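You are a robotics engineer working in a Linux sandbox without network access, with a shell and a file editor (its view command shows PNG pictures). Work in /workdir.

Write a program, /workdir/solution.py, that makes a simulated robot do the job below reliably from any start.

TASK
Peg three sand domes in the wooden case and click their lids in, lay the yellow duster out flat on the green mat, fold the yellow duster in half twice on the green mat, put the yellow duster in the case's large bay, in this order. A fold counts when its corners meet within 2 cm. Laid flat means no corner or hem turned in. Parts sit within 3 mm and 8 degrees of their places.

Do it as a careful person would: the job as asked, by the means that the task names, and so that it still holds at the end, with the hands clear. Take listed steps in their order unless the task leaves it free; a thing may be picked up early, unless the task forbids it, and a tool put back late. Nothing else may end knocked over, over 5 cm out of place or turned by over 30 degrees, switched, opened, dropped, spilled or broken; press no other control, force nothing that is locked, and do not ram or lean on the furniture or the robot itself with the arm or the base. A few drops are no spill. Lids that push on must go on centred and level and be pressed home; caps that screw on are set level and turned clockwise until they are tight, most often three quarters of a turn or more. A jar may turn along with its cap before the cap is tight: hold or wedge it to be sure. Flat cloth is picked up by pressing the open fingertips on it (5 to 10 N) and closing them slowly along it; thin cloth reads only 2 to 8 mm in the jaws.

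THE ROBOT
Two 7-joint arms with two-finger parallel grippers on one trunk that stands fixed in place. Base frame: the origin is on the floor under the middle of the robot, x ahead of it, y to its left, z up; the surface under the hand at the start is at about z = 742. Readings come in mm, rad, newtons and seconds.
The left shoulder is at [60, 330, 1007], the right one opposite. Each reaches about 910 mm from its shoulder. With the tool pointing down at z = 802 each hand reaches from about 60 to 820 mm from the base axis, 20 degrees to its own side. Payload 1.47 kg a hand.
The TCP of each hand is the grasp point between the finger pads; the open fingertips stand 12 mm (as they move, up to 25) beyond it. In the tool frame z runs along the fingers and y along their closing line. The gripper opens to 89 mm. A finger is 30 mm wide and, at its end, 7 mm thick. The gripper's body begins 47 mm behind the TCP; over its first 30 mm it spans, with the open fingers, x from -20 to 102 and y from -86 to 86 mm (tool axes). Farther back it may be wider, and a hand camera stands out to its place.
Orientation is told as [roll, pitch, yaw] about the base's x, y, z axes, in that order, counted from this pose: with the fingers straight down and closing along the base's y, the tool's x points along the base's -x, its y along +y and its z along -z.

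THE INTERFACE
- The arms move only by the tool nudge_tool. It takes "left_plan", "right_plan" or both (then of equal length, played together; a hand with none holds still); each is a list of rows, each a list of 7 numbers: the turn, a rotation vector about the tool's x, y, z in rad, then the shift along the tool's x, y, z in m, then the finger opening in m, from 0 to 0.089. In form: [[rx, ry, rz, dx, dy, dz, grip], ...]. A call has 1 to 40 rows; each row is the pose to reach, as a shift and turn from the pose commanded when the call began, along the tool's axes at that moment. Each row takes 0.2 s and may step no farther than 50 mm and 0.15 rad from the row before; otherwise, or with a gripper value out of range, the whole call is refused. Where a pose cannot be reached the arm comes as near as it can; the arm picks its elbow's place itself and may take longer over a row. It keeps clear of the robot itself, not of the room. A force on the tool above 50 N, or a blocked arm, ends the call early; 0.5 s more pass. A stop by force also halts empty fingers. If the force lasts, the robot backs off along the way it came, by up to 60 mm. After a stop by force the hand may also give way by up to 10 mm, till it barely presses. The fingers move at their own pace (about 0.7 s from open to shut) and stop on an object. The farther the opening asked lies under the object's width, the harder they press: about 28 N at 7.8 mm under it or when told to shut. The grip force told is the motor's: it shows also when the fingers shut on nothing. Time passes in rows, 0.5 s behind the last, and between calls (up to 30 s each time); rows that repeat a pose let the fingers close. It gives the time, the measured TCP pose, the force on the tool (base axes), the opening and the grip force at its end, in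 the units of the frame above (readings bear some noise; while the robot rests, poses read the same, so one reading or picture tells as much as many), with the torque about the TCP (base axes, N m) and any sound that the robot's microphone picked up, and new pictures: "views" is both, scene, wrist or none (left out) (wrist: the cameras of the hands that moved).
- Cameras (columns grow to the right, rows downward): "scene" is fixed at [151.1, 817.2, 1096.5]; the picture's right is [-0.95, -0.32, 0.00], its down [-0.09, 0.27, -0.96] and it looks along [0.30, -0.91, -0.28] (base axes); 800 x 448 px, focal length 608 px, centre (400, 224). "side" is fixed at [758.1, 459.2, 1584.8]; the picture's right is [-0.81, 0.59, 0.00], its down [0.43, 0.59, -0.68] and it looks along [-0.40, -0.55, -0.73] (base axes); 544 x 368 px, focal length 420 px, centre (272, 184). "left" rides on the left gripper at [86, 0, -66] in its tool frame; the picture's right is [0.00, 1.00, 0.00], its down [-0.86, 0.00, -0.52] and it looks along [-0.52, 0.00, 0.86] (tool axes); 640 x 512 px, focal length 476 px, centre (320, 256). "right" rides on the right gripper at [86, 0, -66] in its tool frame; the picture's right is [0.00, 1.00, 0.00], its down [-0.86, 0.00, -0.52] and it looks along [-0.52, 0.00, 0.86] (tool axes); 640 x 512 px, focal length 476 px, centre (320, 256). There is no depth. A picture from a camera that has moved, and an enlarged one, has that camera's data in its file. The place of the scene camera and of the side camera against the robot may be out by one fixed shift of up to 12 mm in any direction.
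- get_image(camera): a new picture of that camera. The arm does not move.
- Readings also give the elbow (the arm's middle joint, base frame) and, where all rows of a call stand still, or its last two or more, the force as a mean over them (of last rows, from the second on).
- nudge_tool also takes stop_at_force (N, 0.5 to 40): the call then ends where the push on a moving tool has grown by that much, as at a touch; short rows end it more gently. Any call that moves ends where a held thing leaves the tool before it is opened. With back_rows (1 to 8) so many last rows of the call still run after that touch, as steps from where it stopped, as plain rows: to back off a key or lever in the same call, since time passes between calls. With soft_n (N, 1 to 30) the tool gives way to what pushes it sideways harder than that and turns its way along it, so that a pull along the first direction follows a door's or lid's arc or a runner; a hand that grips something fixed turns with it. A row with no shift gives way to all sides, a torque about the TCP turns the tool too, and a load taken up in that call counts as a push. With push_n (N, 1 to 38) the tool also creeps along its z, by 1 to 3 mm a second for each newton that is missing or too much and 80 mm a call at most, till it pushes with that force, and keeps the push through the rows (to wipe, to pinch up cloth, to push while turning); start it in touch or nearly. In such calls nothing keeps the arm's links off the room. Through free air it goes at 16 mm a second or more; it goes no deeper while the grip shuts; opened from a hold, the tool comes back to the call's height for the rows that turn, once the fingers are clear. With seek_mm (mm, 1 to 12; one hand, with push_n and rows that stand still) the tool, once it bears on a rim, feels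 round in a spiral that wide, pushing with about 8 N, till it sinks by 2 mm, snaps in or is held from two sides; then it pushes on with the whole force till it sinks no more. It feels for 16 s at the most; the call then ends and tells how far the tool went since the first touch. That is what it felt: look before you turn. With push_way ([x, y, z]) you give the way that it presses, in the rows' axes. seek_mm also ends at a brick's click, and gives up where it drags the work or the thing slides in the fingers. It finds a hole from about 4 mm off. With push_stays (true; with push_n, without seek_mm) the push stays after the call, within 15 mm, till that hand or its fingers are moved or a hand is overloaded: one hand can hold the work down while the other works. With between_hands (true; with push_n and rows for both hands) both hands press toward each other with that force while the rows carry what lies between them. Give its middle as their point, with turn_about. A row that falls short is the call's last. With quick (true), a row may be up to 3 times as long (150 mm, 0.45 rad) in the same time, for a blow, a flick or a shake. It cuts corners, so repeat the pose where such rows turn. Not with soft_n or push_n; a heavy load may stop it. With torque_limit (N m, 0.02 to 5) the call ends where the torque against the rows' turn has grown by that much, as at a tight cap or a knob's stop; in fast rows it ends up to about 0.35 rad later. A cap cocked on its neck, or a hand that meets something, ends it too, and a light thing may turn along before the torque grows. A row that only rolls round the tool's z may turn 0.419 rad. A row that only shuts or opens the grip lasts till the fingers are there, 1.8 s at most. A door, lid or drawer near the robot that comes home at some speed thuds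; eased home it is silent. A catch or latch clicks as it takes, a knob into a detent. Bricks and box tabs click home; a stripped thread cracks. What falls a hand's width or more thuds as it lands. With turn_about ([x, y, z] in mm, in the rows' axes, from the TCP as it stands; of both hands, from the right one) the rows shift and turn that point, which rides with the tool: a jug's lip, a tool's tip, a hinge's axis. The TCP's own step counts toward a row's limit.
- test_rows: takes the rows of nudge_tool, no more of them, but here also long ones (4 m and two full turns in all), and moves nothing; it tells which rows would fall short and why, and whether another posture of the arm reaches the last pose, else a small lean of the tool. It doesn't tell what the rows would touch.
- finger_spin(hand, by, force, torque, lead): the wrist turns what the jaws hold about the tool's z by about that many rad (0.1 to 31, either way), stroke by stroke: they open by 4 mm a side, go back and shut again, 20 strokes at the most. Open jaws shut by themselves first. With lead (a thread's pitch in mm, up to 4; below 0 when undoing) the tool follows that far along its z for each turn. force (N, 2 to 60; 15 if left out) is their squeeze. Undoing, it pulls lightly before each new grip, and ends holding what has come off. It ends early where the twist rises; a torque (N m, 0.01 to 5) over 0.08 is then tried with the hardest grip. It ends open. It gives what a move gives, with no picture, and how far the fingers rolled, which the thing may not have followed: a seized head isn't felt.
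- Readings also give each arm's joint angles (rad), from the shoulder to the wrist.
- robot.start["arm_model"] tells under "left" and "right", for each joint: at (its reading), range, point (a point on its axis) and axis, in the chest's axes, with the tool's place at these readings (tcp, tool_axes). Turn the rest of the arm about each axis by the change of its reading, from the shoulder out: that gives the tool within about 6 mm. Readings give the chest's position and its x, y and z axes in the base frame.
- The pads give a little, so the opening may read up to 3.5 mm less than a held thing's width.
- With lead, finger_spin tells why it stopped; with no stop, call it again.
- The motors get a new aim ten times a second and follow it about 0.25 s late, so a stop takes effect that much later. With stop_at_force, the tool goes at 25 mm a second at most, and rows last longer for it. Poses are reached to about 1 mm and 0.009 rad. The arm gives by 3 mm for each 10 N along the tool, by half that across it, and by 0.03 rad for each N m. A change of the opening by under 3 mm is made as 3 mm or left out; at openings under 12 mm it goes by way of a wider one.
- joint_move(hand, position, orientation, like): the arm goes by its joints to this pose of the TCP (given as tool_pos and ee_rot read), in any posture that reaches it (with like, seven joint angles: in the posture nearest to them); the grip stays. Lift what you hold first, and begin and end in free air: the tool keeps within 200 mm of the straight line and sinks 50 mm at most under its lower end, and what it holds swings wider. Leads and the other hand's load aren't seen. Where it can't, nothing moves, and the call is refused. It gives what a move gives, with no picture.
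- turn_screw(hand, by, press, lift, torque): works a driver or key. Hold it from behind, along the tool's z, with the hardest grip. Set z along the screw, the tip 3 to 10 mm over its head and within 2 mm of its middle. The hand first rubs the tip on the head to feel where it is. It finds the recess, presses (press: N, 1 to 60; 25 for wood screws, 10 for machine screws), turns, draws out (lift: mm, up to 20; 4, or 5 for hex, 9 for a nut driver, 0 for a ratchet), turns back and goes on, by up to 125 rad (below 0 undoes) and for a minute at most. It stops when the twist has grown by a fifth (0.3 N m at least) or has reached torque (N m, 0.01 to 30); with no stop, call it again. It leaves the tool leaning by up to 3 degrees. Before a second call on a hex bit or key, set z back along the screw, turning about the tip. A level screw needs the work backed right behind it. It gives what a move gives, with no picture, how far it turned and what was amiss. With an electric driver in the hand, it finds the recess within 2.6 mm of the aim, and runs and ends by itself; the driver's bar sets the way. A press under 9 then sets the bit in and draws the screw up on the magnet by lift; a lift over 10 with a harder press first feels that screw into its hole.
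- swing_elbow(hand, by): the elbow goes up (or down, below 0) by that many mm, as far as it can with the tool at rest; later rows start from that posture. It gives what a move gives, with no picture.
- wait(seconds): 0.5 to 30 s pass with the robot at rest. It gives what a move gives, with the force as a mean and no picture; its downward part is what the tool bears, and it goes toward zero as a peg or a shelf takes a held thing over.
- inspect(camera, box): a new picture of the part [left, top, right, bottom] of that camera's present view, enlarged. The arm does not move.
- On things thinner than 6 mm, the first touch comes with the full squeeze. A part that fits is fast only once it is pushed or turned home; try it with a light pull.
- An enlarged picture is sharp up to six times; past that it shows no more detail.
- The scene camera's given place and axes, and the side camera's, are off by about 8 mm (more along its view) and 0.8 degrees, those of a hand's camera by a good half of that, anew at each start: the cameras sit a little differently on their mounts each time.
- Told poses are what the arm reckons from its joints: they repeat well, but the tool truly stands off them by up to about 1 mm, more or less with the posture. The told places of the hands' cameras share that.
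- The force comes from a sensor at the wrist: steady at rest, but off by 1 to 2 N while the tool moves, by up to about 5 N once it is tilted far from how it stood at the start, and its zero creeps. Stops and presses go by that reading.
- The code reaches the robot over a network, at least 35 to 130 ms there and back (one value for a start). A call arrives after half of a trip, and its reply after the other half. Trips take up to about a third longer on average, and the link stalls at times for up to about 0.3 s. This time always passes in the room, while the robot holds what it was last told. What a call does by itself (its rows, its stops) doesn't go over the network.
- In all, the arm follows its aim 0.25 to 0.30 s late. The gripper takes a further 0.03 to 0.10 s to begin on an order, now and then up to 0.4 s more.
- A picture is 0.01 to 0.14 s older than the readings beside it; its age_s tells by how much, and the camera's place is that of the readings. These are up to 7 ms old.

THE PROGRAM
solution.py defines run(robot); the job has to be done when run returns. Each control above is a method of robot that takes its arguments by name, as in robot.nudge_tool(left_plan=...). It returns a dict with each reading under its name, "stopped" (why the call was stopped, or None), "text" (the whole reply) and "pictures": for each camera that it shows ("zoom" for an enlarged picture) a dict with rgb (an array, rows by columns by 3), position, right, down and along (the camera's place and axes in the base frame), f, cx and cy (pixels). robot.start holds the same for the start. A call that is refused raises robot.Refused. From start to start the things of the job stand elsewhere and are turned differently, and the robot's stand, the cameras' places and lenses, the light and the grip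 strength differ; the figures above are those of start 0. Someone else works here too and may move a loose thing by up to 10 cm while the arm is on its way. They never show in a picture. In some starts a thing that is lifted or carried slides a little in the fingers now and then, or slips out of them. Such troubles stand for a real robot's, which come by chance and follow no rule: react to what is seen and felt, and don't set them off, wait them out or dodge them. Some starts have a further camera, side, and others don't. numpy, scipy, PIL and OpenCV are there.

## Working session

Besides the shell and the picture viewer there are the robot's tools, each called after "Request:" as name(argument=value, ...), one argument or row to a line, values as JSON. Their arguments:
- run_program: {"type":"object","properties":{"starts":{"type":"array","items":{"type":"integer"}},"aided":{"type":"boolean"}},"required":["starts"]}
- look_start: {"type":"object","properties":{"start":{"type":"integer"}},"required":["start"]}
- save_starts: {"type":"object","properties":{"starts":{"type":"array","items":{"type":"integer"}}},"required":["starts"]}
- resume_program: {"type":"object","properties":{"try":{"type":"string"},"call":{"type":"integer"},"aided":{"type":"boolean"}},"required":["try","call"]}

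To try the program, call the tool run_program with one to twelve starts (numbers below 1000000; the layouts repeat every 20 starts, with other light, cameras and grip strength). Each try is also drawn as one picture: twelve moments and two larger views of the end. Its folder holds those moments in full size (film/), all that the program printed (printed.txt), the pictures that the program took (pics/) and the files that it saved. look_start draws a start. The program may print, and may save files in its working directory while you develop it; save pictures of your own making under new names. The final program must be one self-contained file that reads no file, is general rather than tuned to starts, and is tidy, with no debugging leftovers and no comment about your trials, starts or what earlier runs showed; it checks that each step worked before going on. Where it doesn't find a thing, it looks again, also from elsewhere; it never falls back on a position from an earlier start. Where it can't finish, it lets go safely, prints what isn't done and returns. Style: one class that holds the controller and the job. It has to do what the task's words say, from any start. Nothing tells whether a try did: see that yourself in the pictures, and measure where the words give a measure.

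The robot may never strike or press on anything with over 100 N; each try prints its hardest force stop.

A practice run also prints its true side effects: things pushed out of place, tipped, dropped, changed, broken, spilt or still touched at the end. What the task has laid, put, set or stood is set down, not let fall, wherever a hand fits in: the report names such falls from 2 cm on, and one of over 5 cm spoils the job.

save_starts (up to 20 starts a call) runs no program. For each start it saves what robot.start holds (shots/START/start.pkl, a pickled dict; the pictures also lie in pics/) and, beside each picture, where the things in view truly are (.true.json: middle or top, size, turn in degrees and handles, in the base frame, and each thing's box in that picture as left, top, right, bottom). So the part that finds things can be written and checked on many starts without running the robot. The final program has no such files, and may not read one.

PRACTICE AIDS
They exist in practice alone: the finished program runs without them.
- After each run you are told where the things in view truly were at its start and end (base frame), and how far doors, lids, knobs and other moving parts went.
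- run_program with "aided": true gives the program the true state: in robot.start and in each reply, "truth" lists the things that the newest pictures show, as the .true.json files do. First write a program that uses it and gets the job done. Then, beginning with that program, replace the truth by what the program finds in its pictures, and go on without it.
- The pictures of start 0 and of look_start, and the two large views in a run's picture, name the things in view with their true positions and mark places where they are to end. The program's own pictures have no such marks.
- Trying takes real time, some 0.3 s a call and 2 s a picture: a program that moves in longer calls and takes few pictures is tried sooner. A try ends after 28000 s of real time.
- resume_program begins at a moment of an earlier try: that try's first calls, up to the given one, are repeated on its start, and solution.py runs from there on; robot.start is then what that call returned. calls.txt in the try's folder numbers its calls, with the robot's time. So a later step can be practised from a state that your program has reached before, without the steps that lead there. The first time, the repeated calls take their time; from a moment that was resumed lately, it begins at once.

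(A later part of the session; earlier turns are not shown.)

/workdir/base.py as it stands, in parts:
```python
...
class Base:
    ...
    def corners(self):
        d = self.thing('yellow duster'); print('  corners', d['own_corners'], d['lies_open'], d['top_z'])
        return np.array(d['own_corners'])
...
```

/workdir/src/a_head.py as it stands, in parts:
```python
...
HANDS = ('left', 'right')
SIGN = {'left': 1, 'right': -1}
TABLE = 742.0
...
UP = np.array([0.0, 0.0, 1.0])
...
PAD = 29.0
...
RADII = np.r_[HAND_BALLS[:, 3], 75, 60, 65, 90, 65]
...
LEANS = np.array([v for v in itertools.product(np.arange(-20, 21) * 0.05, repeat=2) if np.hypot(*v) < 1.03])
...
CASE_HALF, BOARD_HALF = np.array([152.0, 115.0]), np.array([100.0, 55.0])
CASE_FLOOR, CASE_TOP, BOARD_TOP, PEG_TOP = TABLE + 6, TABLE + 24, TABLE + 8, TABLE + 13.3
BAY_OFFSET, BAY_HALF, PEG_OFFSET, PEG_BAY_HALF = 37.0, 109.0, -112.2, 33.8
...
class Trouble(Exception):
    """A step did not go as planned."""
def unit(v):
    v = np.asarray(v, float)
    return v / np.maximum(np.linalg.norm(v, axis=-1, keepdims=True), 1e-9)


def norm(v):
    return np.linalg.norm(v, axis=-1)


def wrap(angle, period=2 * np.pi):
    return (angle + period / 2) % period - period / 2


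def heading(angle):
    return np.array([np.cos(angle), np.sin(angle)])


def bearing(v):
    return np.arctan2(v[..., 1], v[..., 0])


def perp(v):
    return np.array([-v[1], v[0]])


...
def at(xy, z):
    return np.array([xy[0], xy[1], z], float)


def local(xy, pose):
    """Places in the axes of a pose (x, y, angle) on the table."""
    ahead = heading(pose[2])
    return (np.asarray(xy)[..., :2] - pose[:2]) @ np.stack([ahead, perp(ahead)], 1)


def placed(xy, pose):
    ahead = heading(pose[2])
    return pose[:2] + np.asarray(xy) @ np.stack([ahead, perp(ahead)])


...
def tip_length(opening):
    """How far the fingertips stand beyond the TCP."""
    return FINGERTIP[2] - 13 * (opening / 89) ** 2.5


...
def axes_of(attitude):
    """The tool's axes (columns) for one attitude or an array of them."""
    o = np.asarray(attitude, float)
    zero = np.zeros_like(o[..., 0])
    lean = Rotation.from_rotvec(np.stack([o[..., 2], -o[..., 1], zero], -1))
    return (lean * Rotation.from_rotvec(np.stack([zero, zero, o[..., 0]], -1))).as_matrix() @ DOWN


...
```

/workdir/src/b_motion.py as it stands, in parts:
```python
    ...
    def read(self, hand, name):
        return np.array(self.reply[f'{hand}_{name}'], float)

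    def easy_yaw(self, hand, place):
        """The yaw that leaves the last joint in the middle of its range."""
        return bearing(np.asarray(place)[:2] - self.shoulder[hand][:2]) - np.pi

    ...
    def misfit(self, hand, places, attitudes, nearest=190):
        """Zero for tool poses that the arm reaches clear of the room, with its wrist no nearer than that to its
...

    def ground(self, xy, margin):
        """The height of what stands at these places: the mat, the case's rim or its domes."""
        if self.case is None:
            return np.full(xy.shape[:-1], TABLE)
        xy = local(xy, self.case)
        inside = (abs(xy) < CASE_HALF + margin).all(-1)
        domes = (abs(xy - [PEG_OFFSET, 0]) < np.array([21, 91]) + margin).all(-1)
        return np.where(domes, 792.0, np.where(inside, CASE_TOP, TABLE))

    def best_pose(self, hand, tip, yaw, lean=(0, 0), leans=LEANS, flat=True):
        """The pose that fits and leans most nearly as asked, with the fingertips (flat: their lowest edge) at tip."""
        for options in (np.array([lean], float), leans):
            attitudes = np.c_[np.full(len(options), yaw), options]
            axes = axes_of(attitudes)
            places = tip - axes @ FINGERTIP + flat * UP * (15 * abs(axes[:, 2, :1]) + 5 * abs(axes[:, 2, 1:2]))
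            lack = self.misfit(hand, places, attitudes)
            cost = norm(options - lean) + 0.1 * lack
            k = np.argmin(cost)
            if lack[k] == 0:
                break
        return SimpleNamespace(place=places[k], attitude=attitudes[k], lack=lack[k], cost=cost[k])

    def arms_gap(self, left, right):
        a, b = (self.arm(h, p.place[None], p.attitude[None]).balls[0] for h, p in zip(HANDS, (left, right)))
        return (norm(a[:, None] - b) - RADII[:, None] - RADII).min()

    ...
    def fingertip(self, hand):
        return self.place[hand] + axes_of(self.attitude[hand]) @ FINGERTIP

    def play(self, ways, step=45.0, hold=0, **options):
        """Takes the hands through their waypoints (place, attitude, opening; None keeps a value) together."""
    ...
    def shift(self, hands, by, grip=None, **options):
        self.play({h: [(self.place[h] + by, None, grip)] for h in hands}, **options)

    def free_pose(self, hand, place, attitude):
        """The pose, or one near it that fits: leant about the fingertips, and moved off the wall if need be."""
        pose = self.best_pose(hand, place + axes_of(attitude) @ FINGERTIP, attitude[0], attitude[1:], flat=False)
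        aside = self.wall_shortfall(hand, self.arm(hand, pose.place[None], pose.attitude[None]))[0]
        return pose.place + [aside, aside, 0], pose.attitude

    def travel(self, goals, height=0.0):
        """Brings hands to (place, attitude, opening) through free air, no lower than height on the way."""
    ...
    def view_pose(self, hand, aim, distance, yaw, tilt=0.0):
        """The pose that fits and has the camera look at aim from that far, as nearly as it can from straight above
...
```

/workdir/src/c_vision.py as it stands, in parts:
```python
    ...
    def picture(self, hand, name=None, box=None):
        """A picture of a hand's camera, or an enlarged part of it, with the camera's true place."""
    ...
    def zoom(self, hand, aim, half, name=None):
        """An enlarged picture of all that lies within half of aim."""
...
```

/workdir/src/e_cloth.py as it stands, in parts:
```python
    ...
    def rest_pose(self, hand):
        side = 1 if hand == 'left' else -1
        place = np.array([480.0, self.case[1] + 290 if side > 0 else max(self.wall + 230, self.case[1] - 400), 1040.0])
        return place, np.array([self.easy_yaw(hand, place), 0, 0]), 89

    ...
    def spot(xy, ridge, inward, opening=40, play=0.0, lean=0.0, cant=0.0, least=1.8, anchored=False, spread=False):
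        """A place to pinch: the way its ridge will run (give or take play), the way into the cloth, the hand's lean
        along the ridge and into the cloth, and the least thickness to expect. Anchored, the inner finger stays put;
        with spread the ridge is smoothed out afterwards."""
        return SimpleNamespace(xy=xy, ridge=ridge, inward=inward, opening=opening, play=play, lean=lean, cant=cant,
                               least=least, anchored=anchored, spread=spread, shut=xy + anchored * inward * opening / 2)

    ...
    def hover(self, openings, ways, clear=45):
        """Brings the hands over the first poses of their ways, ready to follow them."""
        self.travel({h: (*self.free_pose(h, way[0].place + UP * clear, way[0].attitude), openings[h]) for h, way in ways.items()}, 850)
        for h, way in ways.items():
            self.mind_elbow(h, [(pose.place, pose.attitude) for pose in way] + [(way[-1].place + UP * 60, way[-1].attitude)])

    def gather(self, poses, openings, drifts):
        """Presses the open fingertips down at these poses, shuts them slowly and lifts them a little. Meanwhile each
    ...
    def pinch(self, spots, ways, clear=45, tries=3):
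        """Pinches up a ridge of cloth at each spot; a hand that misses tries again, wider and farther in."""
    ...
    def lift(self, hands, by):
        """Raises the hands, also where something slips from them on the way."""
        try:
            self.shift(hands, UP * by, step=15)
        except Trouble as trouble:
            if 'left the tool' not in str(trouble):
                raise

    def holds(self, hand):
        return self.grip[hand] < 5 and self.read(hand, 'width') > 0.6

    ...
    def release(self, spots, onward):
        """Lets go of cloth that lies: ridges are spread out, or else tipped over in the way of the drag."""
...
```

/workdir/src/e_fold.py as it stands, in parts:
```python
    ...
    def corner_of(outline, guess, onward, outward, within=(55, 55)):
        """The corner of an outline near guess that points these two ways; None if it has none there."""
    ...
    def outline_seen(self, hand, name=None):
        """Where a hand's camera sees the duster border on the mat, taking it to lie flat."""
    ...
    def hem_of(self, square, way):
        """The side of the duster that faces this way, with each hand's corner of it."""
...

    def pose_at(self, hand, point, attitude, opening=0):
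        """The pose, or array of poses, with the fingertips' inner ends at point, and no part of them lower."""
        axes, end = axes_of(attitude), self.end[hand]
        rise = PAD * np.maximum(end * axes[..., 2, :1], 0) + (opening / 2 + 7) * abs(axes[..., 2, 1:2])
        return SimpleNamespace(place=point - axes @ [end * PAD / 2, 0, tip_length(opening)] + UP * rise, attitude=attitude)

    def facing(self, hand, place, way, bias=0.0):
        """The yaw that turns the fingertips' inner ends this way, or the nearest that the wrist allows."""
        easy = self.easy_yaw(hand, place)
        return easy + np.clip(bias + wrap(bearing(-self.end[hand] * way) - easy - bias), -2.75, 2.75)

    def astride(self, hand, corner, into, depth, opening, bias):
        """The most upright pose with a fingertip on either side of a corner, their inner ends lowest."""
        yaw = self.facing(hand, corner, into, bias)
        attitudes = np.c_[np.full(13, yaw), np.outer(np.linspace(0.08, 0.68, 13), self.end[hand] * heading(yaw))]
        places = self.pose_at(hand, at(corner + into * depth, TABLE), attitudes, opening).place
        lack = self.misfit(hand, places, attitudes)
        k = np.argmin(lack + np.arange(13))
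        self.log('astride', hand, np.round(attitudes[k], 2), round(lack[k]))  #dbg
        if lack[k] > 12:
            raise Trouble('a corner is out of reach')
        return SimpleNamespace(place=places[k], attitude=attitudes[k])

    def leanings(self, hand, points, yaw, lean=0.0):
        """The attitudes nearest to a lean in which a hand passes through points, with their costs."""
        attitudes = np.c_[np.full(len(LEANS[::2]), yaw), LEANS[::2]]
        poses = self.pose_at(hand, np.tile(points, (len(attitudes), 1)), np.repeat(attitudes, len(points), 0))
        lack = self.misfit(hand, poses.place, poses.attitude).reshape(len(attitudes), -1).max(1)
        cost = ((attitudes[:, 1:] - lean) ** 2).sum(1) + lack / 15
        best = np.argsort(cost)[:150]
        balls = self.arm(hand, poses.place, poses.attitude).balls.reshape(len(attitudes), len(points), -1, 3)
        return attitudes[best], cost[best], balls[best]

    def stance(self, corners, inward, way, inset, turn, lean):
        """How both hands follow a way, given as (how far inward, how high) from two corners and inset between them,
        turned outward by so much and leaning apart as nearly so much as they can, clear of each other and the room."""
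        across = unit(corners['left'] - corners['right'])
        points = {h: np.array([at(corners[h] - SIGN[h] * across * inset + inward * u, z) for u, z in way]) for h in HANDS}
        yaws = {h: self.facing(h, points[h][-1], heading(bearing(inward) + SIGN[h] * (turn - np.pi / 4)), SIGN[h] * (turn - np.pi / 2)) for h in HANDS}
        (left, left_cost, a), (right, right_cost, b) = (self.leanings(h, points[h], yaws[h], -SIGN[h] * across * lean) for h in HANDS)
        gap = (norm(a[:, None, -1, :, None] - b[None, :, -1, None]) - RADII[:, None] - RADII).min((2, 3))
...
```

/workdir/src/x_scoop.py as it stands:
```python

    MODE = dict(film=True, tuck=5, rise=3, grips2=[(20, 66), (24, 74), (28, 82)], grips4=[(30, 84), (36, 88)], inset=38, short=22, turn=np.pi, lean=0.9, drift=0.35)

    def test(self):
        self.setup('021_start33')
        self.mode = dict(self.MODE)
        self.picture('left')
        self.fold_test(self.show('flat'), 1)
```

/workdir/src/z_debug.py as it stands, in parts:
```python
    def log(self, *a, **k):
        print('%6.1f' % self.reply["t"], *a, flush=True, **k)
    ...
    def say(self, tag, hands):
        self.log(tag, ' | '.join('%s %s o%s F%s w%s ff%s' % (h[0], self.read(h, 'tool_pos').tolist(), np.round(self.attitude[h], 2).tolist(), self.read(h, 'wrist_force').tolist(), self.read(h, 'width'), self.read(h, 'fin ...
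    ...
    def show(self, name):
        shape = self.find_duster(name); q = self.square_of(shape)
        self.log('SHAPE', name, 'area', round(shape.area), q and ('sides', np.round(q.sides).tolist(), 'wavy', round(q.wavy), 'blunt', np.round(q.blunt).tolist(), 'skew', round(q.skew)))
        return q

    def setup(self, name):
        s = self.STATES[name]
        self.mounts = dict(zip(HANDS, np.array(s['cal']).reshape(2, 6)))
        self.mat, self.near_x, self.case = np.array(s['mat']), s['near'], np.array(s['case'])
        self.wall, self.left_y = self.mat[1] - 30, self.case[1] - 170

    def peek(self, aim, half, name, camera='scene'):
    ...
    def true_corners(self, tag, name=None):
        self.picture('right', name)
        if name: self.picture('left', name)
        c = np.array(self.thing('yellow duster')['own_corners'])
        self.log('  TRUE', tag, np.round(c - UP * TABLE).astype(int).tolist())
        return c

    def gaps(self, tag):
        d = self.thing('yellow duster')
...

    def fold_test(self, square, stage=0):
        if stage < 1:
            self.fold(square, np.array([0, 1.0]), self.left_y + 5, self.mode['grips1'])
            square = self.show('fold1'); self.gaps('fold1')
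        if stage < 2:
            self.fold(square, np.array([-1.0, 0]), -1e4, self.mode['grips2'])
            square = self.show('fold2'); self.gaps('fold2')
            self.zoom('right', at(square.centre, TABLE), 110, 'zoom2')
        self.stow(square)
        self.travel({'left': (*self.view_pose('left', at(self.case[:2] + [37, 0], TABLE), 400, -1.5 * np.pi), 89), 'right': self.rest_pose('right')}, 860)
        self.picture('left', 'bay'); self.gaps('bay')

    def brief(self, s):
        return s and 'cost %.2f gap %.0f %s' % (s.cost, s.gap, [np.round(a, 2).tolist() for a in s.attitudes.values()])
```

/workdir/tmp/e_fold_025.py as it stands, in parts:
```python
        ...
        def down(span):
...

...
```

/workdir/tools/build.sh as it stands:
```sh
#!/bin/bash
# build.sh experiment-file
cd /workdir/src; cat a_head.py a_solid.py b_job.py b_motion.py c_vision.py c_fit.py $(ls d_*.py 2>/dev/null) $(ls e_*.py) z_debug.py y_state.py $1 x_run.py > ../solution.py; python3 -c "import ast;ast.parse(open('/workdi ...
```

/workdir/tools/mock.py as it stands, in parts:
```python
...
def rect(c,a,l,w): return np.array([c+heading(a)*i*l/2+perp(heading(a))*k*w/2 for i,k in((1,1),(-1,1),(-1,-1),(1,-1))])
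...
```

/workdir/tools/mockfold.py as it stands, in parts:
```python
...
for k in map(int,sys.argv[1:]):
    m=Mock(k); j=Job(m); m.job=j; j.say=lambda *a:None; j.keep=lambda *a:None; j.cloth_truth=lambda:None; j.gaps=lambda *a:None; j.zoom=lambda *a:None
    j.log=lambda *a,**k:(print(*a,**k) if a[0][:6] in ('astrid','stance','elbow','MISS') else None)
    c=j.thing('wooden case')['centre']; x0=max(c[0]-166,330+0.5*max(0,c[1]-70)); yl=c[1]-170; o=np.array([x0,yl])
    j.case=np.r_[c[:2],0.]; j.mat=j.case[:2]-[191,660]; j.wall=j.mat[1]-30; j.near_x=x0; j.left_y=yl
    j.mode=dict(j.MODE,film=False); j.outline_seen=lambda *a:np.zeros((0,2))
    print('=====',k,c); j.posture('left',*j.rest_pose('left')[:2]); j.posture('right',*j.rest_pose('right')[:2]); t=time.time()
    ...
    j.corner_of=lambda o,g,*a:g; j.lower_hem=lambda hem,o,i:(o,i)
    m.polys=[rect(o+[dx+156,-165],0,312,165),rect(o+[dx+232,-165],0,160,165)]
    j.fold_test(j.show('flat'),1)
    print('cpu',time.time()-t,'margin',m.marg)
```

```bash
cd /workdir; python3 - <<'E'
s=open('src/e_fold.py').read()
head=s[:s.index("    def pose_at(")]
new='''    def pose_at(self, hand, point, attitude, opening=0):
        """The pose, or array of poses, with the holding end of the fingertips at point, and no part of them lower."""
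        axes, end = axes_of(attitude), self.end[hand]
        rise = PAD / 2 * (abs(axes[..., 2, :1]) + end * axes[..., 2, :1]) + (opening / 2 + 7) * abs(axes[..., 2, 1:2])
        return SimpleNamespace(place=point - axes @ [end * PAD / 2, 0, tip_length(opening)] + UP * rise, attitude=attitude)

    def facing(self, hand, place, way, bias=0.0):
        """The yaw that turns the fingertips' holding ends this way, or the nearest that the wrist allows."""
        easy = self.easy_yaw(hand, place)
        return easy + np.clip(bias + wrap(bearing(-self.end[hand] * way) - easy - bias), -2.75, 2.75)

    def astride(self, hand, corner, into, depth, opening, bias):
        """The most upright pose with a fingertip on either side of a corner, their holding ends lowest."""
        yaw = self.facing(hand, corner, into, bias)
        attitudes = np.c_[np.full(13, yaw), np.outer(np.linspace(0.08, 0.68, 13), self.end[hand] * heading(yaw))]
        places = self.pose_at(hand, at(corner + into * depth, TABLE), attitudes, opening).place
        lack = self.misfit(hand, places, attitudes)
        k = np.argmin(lack + np.arange(13))
        self.log('astride', hand, np.round(attitudes[k], 2), round(lack[k]))  #dbg
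        if lack[k] > 12:
            raise Trouble('a corner is out of reach')
        return SimpleNamespace(place=places[k], attitude=attitudes[k])

    def leanings(self, hand, points, yaw, lean, level=False):
        """The attitudes nearest to a lean in which a hand passes through points, their costs, and the arm at the
        last point. Level, both fingertips stay at one height."""
        leans = np.outer(np.arange(-16, 17) * 0.05, heading(yaw)) if level else LEANS[::2]
        attitudes = np.c_[np.full(len(leans), yaw), leans]
        poses = self.pose_at(hand, np.tile(points, (len(attitudes), 1)), np.repeat(attitudes, len(points), 0))
        lack = self.misfit(hand, poses.place, poses.attitude).reshape(len(attitudes), -1).max(1)
        cost = ((leans - lean) ** 2).sum(1) + lack / 15
        best = np.argsort(cost)[:150]
        return attitudes[best], cost[best], self.arm(hand, poses.place[(best + 1) * len(points) - 1], attitudes[best]).balls

    def stance(self, points, yaws, lean=0.0, level=False):
        """The poses in which both hands pass through their points, leaning apart as nearly so much as they can,
        clear of each other and the room."""
        across = unit((points['left'][-1] - points['right'][-1])[:2])
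        (left, left_cost, a), (right, right_cost, b) = (self.leanings(h, points[h], yaws[h], -SIGN[h] * across * lean, level) for h in HANDS)
        gap = (norm(a[:, None, :, None] - b[None, :, None]) - RADII[:, None] - RADII).min((2, 3))
        cost = left_cost[:, None] + right_cost + np.maximum(18 - gap, 0) / 20
        i, k = np.unravel_index(cost.argmin(), cost.shape)
        self.log('stance cost %.2f gap %.0f' % (cost[i, k], gap[i, k]), np.round([left[i], right[k]], 2).tolist())  #dbg
        if cost[i, k] > 3:
            raise Trouble('the duster is out of reach')
        return {h: [self.pose_at(h, point, attitude) for point in points[h]] for h, attitude in zip(HANDS, (left[i], right[k]))}

    @staticmethod
    def abreast(corners, inward, inset, stations):
        """Both hands' points, inset from two corners, at stations given as (how far inward, how high)."""
        across = unit(corners['left'] - corners['right'])
        return {h: np.array([at(corners[h] - SIGN[h] * across * inset + inward * u, z) for u, z in stations]) for h in HANDS}

    def carry(self, ways, **options):
        self.play({h: [(pose.place, pose.attitude, None) for pose in way] for h, way in ways.items()}, **options)
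        if not all(self.holds(h) for h in ways):
            raise Trouble('the duster slipped')

    def first_fold(self, square):
        """Hangs the duster by its left hem, lays its lower half out to the right and brings that hem back over it,
        aiming at the corners that the hands see there."""
        hem, held, inset, self.end = self.hem_of(square, np.array([0, 1.0])), 16, 50, dict.fromkeys(HANDS, 0)
        spots = {h: self.spot(hem.corners[h] + hem.inward * held - SIGN[h] * hem.across * 30, bearing(hem.inward),
                              -SIGN[h] * hem.across, anchored=True, spread=True) for h in HANDS}
        inward, across = np.array([0, -1.0]), np.array([-1.0, 0])
        origin = np.array([self.near_x + 35, self.left_y - 45])
        start = {'left': origin, 'right': origin - across * hem.breadth}
        half, hang = hem.length / 2, TABLE + hem.length - 60

        def stance(corners, inward, stations, level=False, inset=inset):
            yaws = {h: self.easy_yaw(h, corners[h]) + wrap(bearing(inward) - self.easy_yaw(h, corners[h])) for h in HANDS}
            return self.stance(self.abreast(corners, inward, inset, stations), yaws, level=level)

        taking = stance(hem.corners, hem.inward, [(held, TABLE)], True, 30)
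        legs = [stance(start, inward, stations) for stations in (
            [(-10, hang - 120), (-75, hang + 12)], [(-75, hang + 2), (20, hang - 16), (80, hang - 32)],
            [(145, hang - 75), (half + 30, TABLE + half - 50), (half - 30, TABLE + 0.58 * half)], [(held + 60, TABLE + 48)])]
        if self.mode['film']: self.true_corners('before')  #dbg
        self.pinch(spots, {h: [self.pose_at(h, at(spots[h].xy, TABLE), taking[h][0].attitude, spots[h].opening)]
                           + [leg[h][-1] for leg in legs] for h in HANDS}, tries=1)
        for attempt in range(3):
            for leg, hold in zip(legs, (3, 0, 0, 1)):
                self.carry(leg, step=30, hold=hold)
            goal = {h: self.corner_of(self.outline_seen(h, 'corner'), start[h] + inward * 30, -inward, SIGN[h] * across, (90, 30)) for h in HANDS}
            self.log('corners', np.round(origin), round(hem.breadth), goal)  #dbg
            self.true_corners('look')  #dbg
            if all(corner is not None for corner in goal.values()):
                line = goal['left'] - goal['right']
                if abs(norm(line) - hem.breadth) < 14 and abs(line @ inward) < 25 and (goal['left'] - origin) @ inward < 60:
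                    break
            self.log('RELAY')  #dbg
        else:
            raise Trouble('the lower corners do not lie out')
        inward, inset = perp(unit(line)), inset + (norm(line) - hem.breadth) / 2
        self.carry(stance(goal, inward, [(held + 4, TABLE + 24), (held, TABLE + 18)], True, inset), step=14, hold=1)
        self.say('end', HANDS)  #dbg
        self.true_corners('end')  #dbg
        self.release(spots, -inward)

    def take_corners(self, hem, grips, legs, turn=0.0):
        """Squeezes all layers of a hem's corners up between the fingers, one hand after the other, standing so that
        they can follow these legs and turn outward by so much."""
        self.travel({'right': self.rest_pose('right')}, 860)
        for h in HANDS:
            corner, into = hem.corners[h], unit(hem.inward - SIGN[h] * hem.across)
            for depth, opening in grips:
                pose = self.astride(h, corner, into, depth, opening, -SIGN[h] * turn / 2)
                if h == 'right':
                    self.make_way(pose)
                self.hover({h: opening}, {h: [pose] + [leg[h][-1] for leg in legs]}, 35)
                seen = self.corner_of(self.outline_seen(h, 'astride'), corner, -hem.inward, SIGN[h] * hem.across, (40, 40))
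                self.log('corner', h, depth, opening, np.round(corner), None if seen is None else np.round(seen))  #dbg
                if seen is not None:
                    pose.place, corner = pose.place + at(seen - corner, 0), seen
                self.gather({h: pose}, {h: opening}, {h: at(into, 0) * self.mode['drift']})
                self.true_corners('pinched'); self.zoom(h, self.fingertip(h), 50, 'pinched')  #dbg
                if self.holds(h):
                    break
            else:
                raise Trouble('a corner was missed')

    def make_way(self, pose):
        """Leans the left hand about its fingertips until the right one has room at this pose."""
        tip, away = self.fingertip('left'), unit(self.fingertip('left') - pose.place)[:2]
        for lean in np.arange(0, 0.8, 0.1):
            leant = self.best_pose('left', tip, self.attitude['left'][0], -away * lean, flat=False)
            if self.arms_gap(leant, pose) > 30:
                break
        self.log('way', round(lean, 1), round(self.arms_gap(leant, pose)))  #dbg
        self.carry({'left': [leant]})

    def set_free(self, hem, stroke):
        """Opens the hands, draws them outward over the corners by stroke, and lifts them."""
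        self.say('end', HANDS)  #dbg
        self.true_corners('end')  #dbg
        if self.mode['film']: [self.zoom(h, self.fingertip(h), 60, 'end') for h in HANDS]  #dbg
        self.play({h: [(self.place[h] + UP * 13 * abs(axes_of(self.attitude[h])[2, 1]), None, 26)] for h in HANDS}, hold=3)
        if self.mode['film']: self.true_corners('open')  #dbg
        ways = {h: [self.place[h] + at((SIGN[h] * hem.across - 0.25 * hem.inward) * stroke, z) for z in (0, 45)] for h in HANDS}
        for k, step in enumerate((12, 25)):
            self.play({h: [(*self.free_pose(h, ways[h][k], self.attitude[h]), None)] for h in HANDS}, step=step)
        self.true_corners('freed')  #dbg

    def smooth(self, hand, corner, into, floor, thick):
        """Strokes a corner outward with the shut fingertips, just clear of so thick a stack, and pats it down."""
        other = HANDS[hand == 'left']
        self.end[hand], yaw = 0, self.easy_yaw(hand, corner) + wrap(bearing(perp(into)) - self.easy_yaw(hand, corner), np.pi)
        points = np.array([at(corner + into * u, floor + thick + z) for u, z in ((80, 22), (55, 7), (35, 2), (12, 1))])
        attitude = self.leanings(hand, points, yaw, 0.0)[0][0]
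        way = [self.pose_at(hand, point, attitude) for point in points]
        self.travel({other: self.rest_pose(other)}, 860)
        self.hover({hand: 0}, {hand: way}, 30)
        self.play({hand: [(pose.place, pose.attitude, None) for pose in way]}, step=14)
        self.say('stroked', [hand])  #dbg
        if self.mode['film']: self.true_corners('stroked'); self.zoom(hand, self.fingertip(hand), 60, 'stroked')  #dbg
        self.shift([hand], 0, push_n=3, hold=4)
        self.say('patted', [hand])  #dbg
        self.lift([hand], 60)
        self.true_corners('smoothed'); self.zoom(hand, at(corner, floor), 60, 'smoothed')  #dbg

    def smooth_hem(self, hem, floor):
        for h, thick in (('right', 18), ('left', 6)):
            self.smooth(h, hem.corners[h], unit(hem.inward - SIGN[h] * hem.across), floor, thick)

    def second_fold(self, square):
        """Lifts the near end over onto the far one, aiming at the corners that the hands see there. The hands lean
        apart and turn outward by half a turn, so that the corners point onward again."""
        hem, far = (self.hem_of(square, np.array([way, 0.0])) for way in (-1, 1))
        held, self.end = 22, {'left': -1, 'right': 1}
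        half, arm = hem.length / 2, hem.length / 2 - held
        route = [(-half - 0.8 * arm, 0.45 * arm, 31, 0.2, 0.45), (-half - 0.35 * arm, 0.8 * arm, 33, 0.45, 0.7),
                 (-half + 0.15 * arm, 0.85 * arm, 38, 0.7, 0.9), (-half + 0.6 * arm, 0.62 * arm, 38, 1, 0.9),
                 (-held - 8, 42, 38, 1, 0.9), (-held, 16, 38, 1, 0.9)]

        def stance(u, height, inset, turned, lean):
            points = self.abreast(far.corners, hem.inward, inset, [(u, TABLE + height)])
            yaws = {h: self.facing(h, points[h][0], heading(bearing(hem.inward) + SIGN[h] * np.pi * (turned - 0.25)),
                                   SIGN[h] * np.pi * (turned - 0.5)) for h in HANDS}
            return self.stance(points, yaws, lean)

        legs = [stance(*station) for station in route]
        self.take_corners(hem, self.mode['grips2'], legs, np.pi)
        self.carry({h: [leg[h][0] for leg in legs[:4]] for h in HANDS}, step=25, hold=1)
        for h in HANDS:
            seen = self.corner_of(self.outline_seen(h, 'corner'), far.corners[h], -far.inward, SIGN[h] * far.across, (40, 35))
            self.log('far', h, np.round(far.corners[h]), seen)  #dbg
            far.corners[h] = far.corners[h] if seen is None else seen
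        for station in route[4:]:
            self.carry(stance(*station), step=14, hold=1)
        self.set_free(far, 45)
        self.smooth_hem(far, TABLE)

    def stow(self, square):
        """Hangs the folded duster by its loose corners and lays it in the bay from the divider on."""
        hem, held, inset = self.hem_of(square, np.array([1.0, 0])), 28, self.mode['inset4']
        self.end = dict(zip(HANDS, self.mode['ends']))
        bay = SimpleNamespace(inward=-heading(self.case[2]), across=perp(heading(self.case[2])), corners={
            h: placed([BAY_OFFSET + hem.length / 2 + 4, SIGN[h] * hem.breadth / 2], self.case) for h in HANDS})
        hang = CASE_FLOOR + hem.length - held

        def stance(side, stations, lean):
            points = self.abreast(side.corners, side.inward, inset, stations)
            return self.stance(points, {h: self.facing(h, points[h][-1], side.inward - SIGN[h] * side.across) for h in HANDS}, lean)

        lean = self.mode['lean4']
        legs = [stance(hem, [(held + 10, TABLE + 55)], lean), stance(hem, [(held + 45, hang - 20), (held + 75, hang + 50)], lean),
                stance(bay, [(hem.length - 15, hang + 50)], lean), stance(bay, [(hem.length - 10, hang + 5), (hem.length - 45, hang - 25)], lean),
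                stance(bay, [(held + 45, hang - 65), (held + 10, CASE_FLOOR + 36), (held, CASE_FLOOR + 16)], lean)]
        self.true_corners('before')  #dbg
        self.take_corners(hem, self.mode['grips4'], legs)
        for leg, step in zip(legs, (20, 25, 25, 15, 15)):
            self.carry(leg, step=step, hold=1)
            self.say('leg', HANDS)  #dbg
            if self.mode['film']: self.true_corners('leg'); self.peek(self.fingertip('right') - UP * 60, 150, 'leg')  #dbg
        self.set_free(bay, 20)
        self.smooth_hem(bay, CASE_FLOOR)
'''
open('src/e_fold.py','w').write(head+new)
s=open('src/b_motion.py').read()
old=s[s.index("    def ground("):s.index("    def best_pose(")]
s=s.replace(old,'''    def ground(self, xy, margin):
        """The height of what stands at these places: the mat, the case's rim, its large bay or its domes."""
        if self.case is None:
            return np.full(xy.shape[:-1], TABLE)
        xy = local(xy, self.case)
        blocks = [((PEG_OFFSET, 0), np.array([21, 91]) + margin), ((BAY_OFFSET, 0), BAY_HALF - margin), (0, CASE_HALF + margin)]
        return np.select([(abs(xy - middle) < half).all(-1) for middle, half in blocks], [792.0, CASE_FLOOR, CASE_TOP], TABLE)

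''')
open('src/b_motion.py','w').write(s)
s=open('src/z_debug.py').read()
old=s[s.index("    def fold_test("):s.index("    def brief(")]
s=s.replace(old,'''    def fold_test(self, square, stage=0):
        if stage < 1:
            self.first_fold(square)
            square = self.show('fold1'); self.gaps('fold1')
        if stage < 2:
            self.second_fold(square)
        elif stage < 3:
            self.end = {}
            self.smooth_hem(self.hem_of(square, np.array([1.0, 0])), TABLE)
        square = self.show('fold2'); self.gaps('fold2')
        self.zoom('right', at(square.centre, TABLE), 110, 'zoom2')
        self.stow(square)
        self.travel({'left': (*self.view_pose('left', at(self.case[:2] + [37, 0], TABLE), 400, -1.5 * np.pi), 89), 'right': self.rest_pose('right')}, 860)
        self.picture('left', 'bay'); self.gaps('bay')

''')
open('src/z_debug.py','w').write(s)
open('src/x_scoop.py','w').write('''
    MODE = dict(film=True, tuck=5, rise=3, grips2=[(20, 66), (24, 74), (28, 82)], grips4=[(26, 76), (30, 84), (36, 88)], inset4=44, drift=0.35, ends=(-1, -1), lean4=0.6)

    def test(self):
        self.setup('021_start33')
        self.mode = dict(self.MODE)
        self.picture('left')
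        self.fold_test(self.show('flat'), 2)
''')
s=open('tools/mockfold.py').read()
s=s.replace("j.zoom=lambda *a:None","j.zoom=lambda *a:None; j.true_corners=lambda *a:None")
s=s.replace("('astrid','stance','elbow','MISS')","os.environ.get('SHOW','astrid stance elbow MISS way').split()")
s=s.replace("j.mode=dict(j.MODE,film=False)","j.mode=dict(j.MODE,film=False,**eval(os.environ.get('M','{}')))")
s=s.replace("""    m.polys=[rect(o+[dx+156,-165],0,312,165),rect(o+[dx+232,-165],0,160,165)]
    j.fold_test(j.show('flat'),1)""","""    st=int(os.environ.get('ST',0)); dy=float(os.environ.get('DY',75))
    m.polys=[rect(o+[dx+156,-170],0,312,330),rect(o+[dx+156,-dy-83],0,312,165),rect(o+[dx+232,-dy-83],0,160,165)][min(st,2):]
    try: j.fold_test(j.show('flat'),st)
    except Trouble as e: print('TROUBLE',e)""")
open('tools/mockfold.py','w').write(s)
E
tools/build.sh x_scoop.py; for e in "-1,-1" "-1,1" "1,-1" "1,1"; do echo "######## $e"; ST=3 SHOW="stance way" M="dict(ends=($e))" python3 tools/mockfold.py 13 15 6 2>&1 | cut -c1-170; done
```

```text
######## -1,-1
===== 13 [490.0, 50.0, 754.0]
stance cost 0.02 gap 76 [[-2.36, 0.1, -0.7], [-3.93, 0.0, 0.6]]
stance cost 0.00 gap 75 [[-2.36, 0.0, -0.6], [-3.93, 0.0, 0.6]]
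stance cost 0.00 gap 75 [[-2.36, 0.0, -0.6], [-3.93, 0.0, 0.6]]
stance cost 0.00 gap 75 [[-2.36, 0.0, -0.6], [-3.93, 0.0, 0.6]]
stance cost 0.00 gap 75 [[-2.36, 0.0, -0.6], [-3.93, 0.0, 0.6]]
TROUBLE a corner is out of reach
cpu 1.6583139896392822 margin 307.13135199399863
===== 15 [540.0, 200.0, 754.0]
stance cost 0.00 gap 72 [[-2.35, 0.05, -0.55], [-3.92, 0.0, 0.6]]
stance cost 0.00 gap 73 [[-2.35, 0.0, -0.6], [-3.92, 0.0, 0.6]]
stance cost 0.00 gap 73 [[-2.36, 0.0, -0.6], [-3.93, 0.0, 0.6]]
stance cost 0.00 gap 73 [[-2.36, 0.0, -0.6], [-3.93, 0.0, 0.6]]
stance cost 0.00 gap 73 [[-2.36, 0.0, -0.6], [-3.93, 0.0, 0.6]]
TROUBLE a corner is out of reach
cpu 1.3125042915344238 margin 168.40105216111806
===== 6 [440.0, 0.0, 754.0]
stance cost 0.09 gap 77 [[-2.36, 0.3, -0.65], [-3.93, 0.0, 0.6]]
stance cost 0.02 gap 76 [[-2.36, 0.1, -0.7], [-3.93, 0.0, 0.6]]
stance cost 0.00 gap 75 [[-2.36, 0.0, -0.6], [-3.93, 0.0, 0.6]]
stance cost 0.00 gap 75 [[-2.36, 0.0, -0.6], [-3.93, 0.0, 0.6]]
stance cost 0.00 gap 75 [[-2.36, 0.0, -0.6], [-3.93, 0.0, 0.6]]
TROUBLE a corner is out of reach
cpu 1.2012150287628174 margin 353.75115797414657
######## -1,1
===== 13 [490.0, 50.0, 754.0]
stance cost 0.04 gap 75 [[-2.36, 0.1, -0.7], [-0.79, -0.1, 0.5]]
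stance cost 0.02 gap 74 [[-2.36, 0.0, -0.6], [-0.79, -0.1, 0.5]]
stance cost 0.00 gap 75 [[-2.36, 0.0, -0.6], [-0.79, 0.0, 0.6]]
stance cost 0.00 gap 75 [[-2.36, 0.0, -0.6], [-0.79, 0.0, 0.6]]
stance cost 0.00 gap 75 [[-2.36, 0.0, -0.6], [-0.79, 0.0, 0.6]]
TROUBLE a corner is out of reach
cpu 1.3080332279205322 margin 307.13135199399863
===== 15 [540.0, 200.0, 754.0]
stance cost 0.00 gap 72 [[-2.35, 0.05, -0.55], [-0.78, 0.0, 0.6]]
stance cost 0.00 gap 73 [[-2.35, 0.0, -0.6], [-0.78, 0.0, 0.6]]
stance cost 0.00 gap 73 [[-2.36, 0.0, -0.6], [-0.79, 0.0, 0.6]]
stance cost 0.00 gap 73 [[-2.36, 0.0, -0.6], [-0.79, 0.0, 0.6]]
stance cost 0.00 gap 73 [[-2.36, 0.0, -0.6], [-0.79, 0.0, 0.6]]
TROUBLE a corner is out of reach
cpu 1.433072566986084 margin 168.40105216111806
===== 6 [440.0, 0.0, 754.0]
stance cost 0.13 gap 76 [[-2.36, 0.3, -0.65], [-0.79, -0.2, 0.6]]
stance cost 0.05 gap 76 [[-2.36, 0.1, -0.7], [-0.79, -0.15, 0.55]]
stance cost 0.00 gap 75 [[-2.36, 0.0, -0.6], [-0.79, 0.0, 0.6]]
stance cost 0.00 gap 75 [[-2.36, 0.0, -0.6], [-0.79, 0.0, 0.6]]
stance cost 0.00 gap 75 [[-2.36, 0.0, -0.6], [-0.79, 0.0, 0.6]]
TROUBLE a corner is out of reach
cpu 1.120474100112915 margin 353.75115797414657
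######## 1,-1
===== 13 [490.0, 50.0, 754.0]
stance cost 0.02 gap 76 [[-5.5, 0.1, -0.7], [-3.93, 0.0, 0.6]]
stance cost 0.00 gap 75 [[-5.5, 0.0, -0.6], [-3.93, 0.0, 0.6]]
stance cost 0.00 gap 75 [[-5.5, 0.0, -0.6], [-3.93, 0.0, 0.6]]
stance cost 0.00 gap 75 [[-5.5, 0.0, -0.6], [-3.93, 0.0, 0.6]]
stance cost 0.00 gap 75 [[-5.5, 0.0, -0.6], [-3.93, 0.0, 0.6]]
TROUBLE a corner is out of reach
cpu 1.5651566982269287 margin 307.13135199399863
===== 15 [540.0, 200.0, 754.0]
stance cost 0.00 gap 72 [[-5.49, 0.05, -0.55], [-3.92, 0.0, 0.6]]
stance cost 0.00 gap 73 [[-5.49, 0.0, -0.6], [-3.92, 0.0, 0.6]]
stance cost 0.00 gap 73 [[-5.5, 0.0, -0.6], [-3.93, 0.0, 0.6]]
stance cost 0.00 gap 72 [[-5.5, -0.05, -0.55], [-3.93, 0.0, 0.6]]
stance cost 0.02 gap 71 [[-5.5, -0.1, -0.5], [-3.93, 0.0, 0.6]]
TROUBLE a corner is out of reach
cpu 1.5343098640441895 margin 168.40105216111806
===== 6 [440.0, 0.0, 754.0]
stance cost 0.09 gap 77 [[-5.5, 0.3, -0.65], [-3.93, 0.0, 0.6]]
stance cost 0.02 gap 76 [[-5.5, 0.1, -0.7], [-3.93, 0.0, 0.6]]
stance cost 0.00 gap 75 [[-5.5, 0.0, -0.6], [-3.93, 0.0, 0.6]]
stance cost 0.00 gap 75 [[-5.5, 0.0, -0.6], [-3.93, 0.0, 0.6]]
stance cost 0.00 gap 75 [[-5.5, 0.0, -0.6], [-3.93, 0.0, 0.6]]
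TROUBLE a corner is out of reach
cpu 1.3176474571228027 margin 353.75115797414657
######## 1,1
===== 13 [490.0, 50.0, 754.0]
stance cost 0.04 gap 44 [[-5.5, 0.1, -0.7], [-0.79, -0.1, 0.5]]
stance cost 0.02 gap 34 [[-5.5, 0.0, -0.6], [-0.79, -0.1, 0.5]]
stance cost 0.00 gap 42 [[-5.5, 0.0, -0.6], [-0.79, 0.0, 0.6]]
stance cost 0.00 gap 42 [[-5.5, 0.0, -0.6], [-0.79, 0.0, 0.6]]
stance cost 0.00 gap 42 [[-5.5, 0.0, -0.6], [-0.79, 0.0, 0.6]]
TROUBLE a corner is out of reach
cpu 1.5496277809143066 margin 307.13135199399863
===== 15 [540.0, 200.0, 754.0]
stance cost 0.00 gap 34 [[-5.49, 0.05, -0.55], [-0.78, 0.0, 0.6]]
stance cost 0.00 gap 40 [[-5.49, 0.0, -0.6], [-0.78, 0.0, 0.6]]
stance cost 0.00 gap 40 [[-5.5, 0.0, -0.6], [-0.79, 0.0, 0.6]]
stance cost 0.00 gap 36 [[-5.5, -0.05, -0.55], [-0.79, 0.0, 0.6]]
stance cost 0.02 gap 31 [[-5.5, -0.1, -0.5], [-0.79, 0.0, 0.6]]
TROUBLE a corner is out of reach
cpu 1.3662972450256348 margin 168.40105216111806
===== 6 [440.0, 0.0, 754.0]
stance cost 0.13 gap 59 [[-5.5, 0.3, -0.65], [-0.79, -0.2, 0.6]]
stance cost 0.05 gap 51 [[-5.5, 0.1, -0.7], [-0.79, -0.15, 0.55]]
stance cost 0.00 gap 42 [[-5.5, 0.0, -0.6], [-0.79, 0.0, 0.6]]
stance cost 0.00 gap 42 [[-5.5, 0.0, -0.6], [-0.79, 0.0, 0.6]]
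stance cost 0.00 gap 42 [[-5.5, 0.0, -0.6], [-0.79, 0.0, 0.6]]
TROUBLE a corner is out of reach
cpu 1.4909546375274658 margin 353.75115797414657
```

```bash
cd /workdir; python3 - <<'E'
s=open('src/e_fold.py').read()
old=s[s.index("    def smooth(self"):s.index("    def second_fold(")]
s=s.replace(old,'''    def smooth(self, hem, side, floor):
        """Strokes the loose corners on this side of a hem outward with the shut fingertips, and pats them down."""
        corner, into = hem.corners[side], unit(hem.inward - SIGN[side] * hem.across)
        self.end, easy = {'right': 0}, self.easy_yaw('right', corner)
        points = np.array([at(corner + into * u, floor + z) for u, z in ((80, 28), (55, 13), (35, 8), (12, 7))])
        attitude = self.leanings('right', points, easy + wrap(bearing(perp(into)) - easy, np.pi), 0.0)[0][0]
        way = [self.pose_at('right', point, attitude) for point in points]
        self.travel({'left': self.rest_pose('left')}, 860)
        self.hover({'right': 0}, {'right': way}, 30)
        self.play({'right': [(pose.place, pose.attitude, None) for pose in way]}, step=14)
        self.say('stroked', ['right'])  #dbg
        if self.mode['film']: self.true_corners('stroked'); self.zoom('right', self.fingertip('right'), 60, 'stroked')  #dbg
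        self.shift(['right'], 0, push_n=3, hold=4)
        self.say('patted', ['right'])  #dbg
        self.lift(['right'], 60)
        self.true_corners('smoothed'); self.zoom('right', at(corner, floor), 60, 'smoothed')  #dbg

''')
s=s.replace("self.smooth_hem(far, TABLE)","self.smooth(far, 'left', TABLE)").replace("self.smooth_hem(bay, CASE_FLOOR)","self.smooth(bay, 'right', CASE_FLOOR)")
s=s.replace("hem, held, inset = self.hem_of(square, np.array([1.0, 0])), 28","hem, held, inset = self.hem_of(square, np.array([0, 1.0])), 28")
s=s.replace("Hangs the folded duster by its loose corners and","Hangs the folded duster by its open side and")
open('src/e_fold.py','w').write(s)
s=open('src/z_debug.py').read()
s=s.replace("""            self.end = {}
            self.smooth_hem(self.hem_of(square, np.array([1.0, 0])), TABLE)""","""            self.smooth(self.hem_of(square, np.array([1.0, 0])), 'left', TABLE)""")
open('src/z_debug.py','w').write(s)
E
tools/build.sh x_scoop.py; for e in "-1,-1" "-1,1" "1,-1" "1,1"; do echo "######## $e"; ST=3 SHOW="stance way astride" M="dict(ends=($e),lean4=0.4)" python3 tools/mockfold.py 13 15 6 2>&1 | cut -c1-170; done
```

```text
######## -1,-1
===== 13 [490.0, 50.0, 754.0]
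stance cost 0.07 gap 20 [[-6.74, 0.4, -0.2], [-2.36, -0.25, 0.1]]
stance cost 0.20 gap 20 [[-6.79, 0.35, -0.4], [-2.36, -0.25, 0.1]]
stance cost 0.00 gap 63 [[-2.36, 0.0, -0.4], [-3.93, 0.0, 0.4]]
stance cost 0.00 gap 63 [[-2.36, 0.0, -0.4], [-3.93, 0.0, 0.4]]
stance cost 0.00 gap 63 [[-2.36, 0.0, -0.4], [-3.93, 0.0, 0.4]]
TROUBLE a corner is out of reach
cpu 1.0373985767364502 margin 307.13135199399863
===== 15 [540.0, 200.0, 754.0]
stance cost 0.22 gap 28 [[-1.02, 0.3, -0.25], [-2.36, -0.05, 0.15]]
stance cost 0.27 gap 25 [[-1.09, 0.3, -0.25], [-2.36, 0.0, 0.2]]
stance cost 0.00 gap 62 [[-2.36, 0.0, -0.4], [-3.93, 0.0, 0.4]]
stance cost 0.00 gap 62 [[-2.36, 0.0, -0.4], [-3.93, 0.0, 0.4]]
stance cost 0.00 gap 62 [[-2.36, 0.0, -0.4], [-3.93, 0.0, 0.4]]
way 0.7 10
   LIMIT left [593.0, -54.0, 791.0] [0.38, 0.68, 0.26, 1.78, -0.42, 0.37, 3.05]
cpu 1.4539995193481445 margin 168.40105216111806
===== 6 [440.0, 0.0, 754.0]
stance cost 0.09 gap 18 [[-6.78, 0.55, -0.2], [-2.36, -0.25, 0.1]]
stance cost 0.28 gap 19 [[-6.83, 0.4, -0.5], [-2.36, -0.25, 0.1]]
stance cost 0.00 gap 63 [[-2.36, 0.0, -0.4], [-3.93, 0.0, 0.4]]
stance cost 0.00 gap 63 [[-2.36, 0.0, -0.4], [-3.93, 0.0, 0.4]]
stance cost 0.00 gap 63 [[-2.36, 0.0, -0.4], [-3.93, 0.0, 0.4]]
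TROUBLE a corner is out of reach
cpu 0.9587631225585938 margin 353.75115797414657
######## -1,1
===== 13 [490.0, 50.0, 754.0]
stance cost 0.07 gap 20 [[-6.74, 0.4, -0.2], [-5.5, -0.25, 0.1]]
stance cost 0.20 gap 20 [[-6.79, 0.35, -0.4], [-5.5, -0.25, 0.1]]
stance cost 0.00 gap 46 [[-2.36, 0.0, -0.4], [-0.79, 0.0, 0.4]]
stance cost 0.00 gap 46 [[-2.36, 0.0, -0.4], [-0.79, 0.0, 0.4]]
stance cost 0.00 gap 46 [[-2.36, 0.0, -0.4], [-0.79, 0.0, 0.4]]
TROUBLE a corner is out of reach
cpu 1.2517328262329102 margin 307.13135199399863
===== 15 [540.0, 200.0, 754.0]
stance cost 0.22 gap 28 [[-1.02, 0.3, -0.25], [-5.5, -0.05, 0.15]]
stance cost 0.27 gap 25 [[-1.09, 0.3, -0.25], [-5.5, 0.0, 0.2]]
stance cost 0.00 gap 45 [[-2.36, 0.0, -0.4], [-0.79, 0.0, 0.4]]
stance cost 0.00 gap 45 [[-2.36, 0.0, -0.4], [-0.79, 0.0, 0.4]]
stance cost 0.00 gap 45 [[-2.36, 0.0, -0.4], [-0.79, 0.0, 0.4]]
way 0.7 10
   LIMIT left [593.0, -54.0, 791.0] [0.38, 0.68, 0.26, 1.78, -0.42, 0.37, 3.05]
cpu 2.1903233528137207 margin 168.40105216111806
===== 6 [440.0, 0.0, 754.0]
stance cost 0.09 gap 18 [[-6.78, 0.55, -0.2], [-5.5, -0.25, 0.1]]
stance cost 0.28 gap 19 [[-6.83, 0.4, -0.5], [-5.5, -0.25, 0.1]]
stance cost 0.00 gap 46 [[-2.36, 0.0, -0.4], [-0.79, 0.0, 0.4]]
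stance cost 0.00 gap 46 [[-2.36, 0.0, -0.4], [-0.79, 0.0, 0.4]]
stance cost 0.00 gap 46 [[-2.36, 0.0, -0.4], [-0.79, 0.0, 0.4]]
TROUBLE a corner is out of reach
cpu 1.2280662059783936 margin 353.75115797414657
######## 1,-1
===== 13 [490.0, 50.0, 754.0]
stance cost 0.07 gap 18 [[-3.93, 0.5, -0.2], [-2.36, -0.25, 0.0]]
stance cost 0.19 gap 18 [[-3.93, 0.45, -0.35], [-2.36, -0.25, 0.2]]
stance cost 0.00 gap 46 [[-5.5, 0.0, -0.4], [-3.93, 0.0, 0.4]]
stance cost 0.00 gap 46 [[-5.5, 0.0, -0.4], [-3.93, 0.0, 0.4]]
stance cost 0.00 gap 46 [[-5.5, 0.0, -0.4], [-3.93, 0.0, 0.4]]
TROUBLE a corner is out of reach
cpu 0.9409482479095459 margin 307.13135199399863
===== 15 [540.0, 200.0, 754.0]
stance cost 0.17 gap 19 [[-3.93, 0.5, -0.1], [-2.36, -0.05, 0.15]]
stance cost 0.28 gap 22 [[-3.93, 0.55, -0.1], [-2.36, -0.05, 0.35]]
stance cost 0.00 gap 45 [[-5.5, 0.0, -0.4], [-3.93, 0.0, 0.4]]
stance cost 0.00 gap 45 [[-5.5, 0.0, -0.4], [-3.93, 0.0, 0.4]]
stance cost 0.00 gap 45 [[-5.5, 0.0, -0.4], [-3.93, 0.0, 0.4]]
way 0.7 -1
cpu 1.445833683013916 margin 168.40105216111806
===== 6 [440.0, 0.0, 754.0]
stance cost 0.09 gap 20 [[-3.93, 0.55, -0.2], [-2.36, -0.25, 0.1]]
stance cost 0.27 gap 20 [[-3.93, 0.45, -0.45], [-2.36, -0.25, 0.2]]
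stance cost 0.00 gap 46 [[-5.5, 0.0, -0.4], [-3.93, 0.0, 0.4]]
stance cost 0.00 gap 46 [[-5.5, 0.0, -0.4], [-3.93, 0.0, 0.4]]
stance cost 0.00 gap 46 [[-5.5, 0.0, -0.4], [-3.93, 0.0, 0.4]]
TROUBLE a corner is out of reach
cpu 0.92399001121521 margin 353.75115797414657
######## 1,1
===== 13 [490.0, 50.0, 754.0]
stance cost 0.09 gap 19 [[-3.93, 0.5, -0.2], [-5.5, -0.4, 0.2]]
stance cost 0.21 gap 18 [[-3.93, 0.4, -0.3], [-5.5, -0.25, 0.3]]
stance cost 0.04 gap 20 [[-5.5, 0.0, -0.5], [-0.79, 0.05, 0.55]]
stance cost 0.04 gap 20 [[-5.5, 0.0, -0.5], [-0.79, 0.05, 0.55]]
stance cost 0.04 gap 22 [[-5.5, 0.0, -0.5], [-0.79, -0.05, 0.55]]
TROUBLE a corner is out of reach
cpu 1.2307164669036865 margin 307.13135199399863
===== 15 [540.0, 200.0, 754.0]
stance cost 0.37 gap 20 [[-3.93, 0.45, -0.15], [-5.5, -0.1, 0.5]]
stance cost 0.33 gap 19 [[-3.93, 0.6, -0.2], [-5.5, -0.05, 0.35]]
stance cost 0.04 gap 20 [[-5.5, 0.0, -0.5], [-0.79, 0.05, 0.55]]
stance cost 0.04 gap 20 [[-5.5, 0.0, -0.5], [-0.79, 0.05, 0.55]]
stance cost 0.04 gap 18 [[-5.5, -0.1, -0.5], [-0.79, 0.1, 0.5]]
way 0.7 -1
   GAP -9 [531. 218. 965.] [541. 113. 965.] {}
cpu 1.5208740234375 margin 168.40105216111806
===== 6 [440.0, 0.0, 754.0]
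stance cost 0.11 gap 19 [[-3.93, 0.6, -0.2], [-5.5, -0.3, 0.15]]
stance cost 0.27 gap 20 [[-3.93, 0.45, -0.45], [-5.5, -0.25, 0.2]]
stance cost 0.04 gap 22 [[-5.5, 0.0, -0.5], [-0.79, -0.05, 0.55]]
stance cost 0.04 gap 22 [[-5.5, 0.0, -0.5], [-0.79, -0.05, 0.55]]
stance cost 0.04 gap 20 [[-5.5, 0.0, -0.5], [-0.79, 0.05, 0.55]]
TROUBLE a corner is out of reach
cpu 0.9324748516082764 margin 353.75115797414657
```

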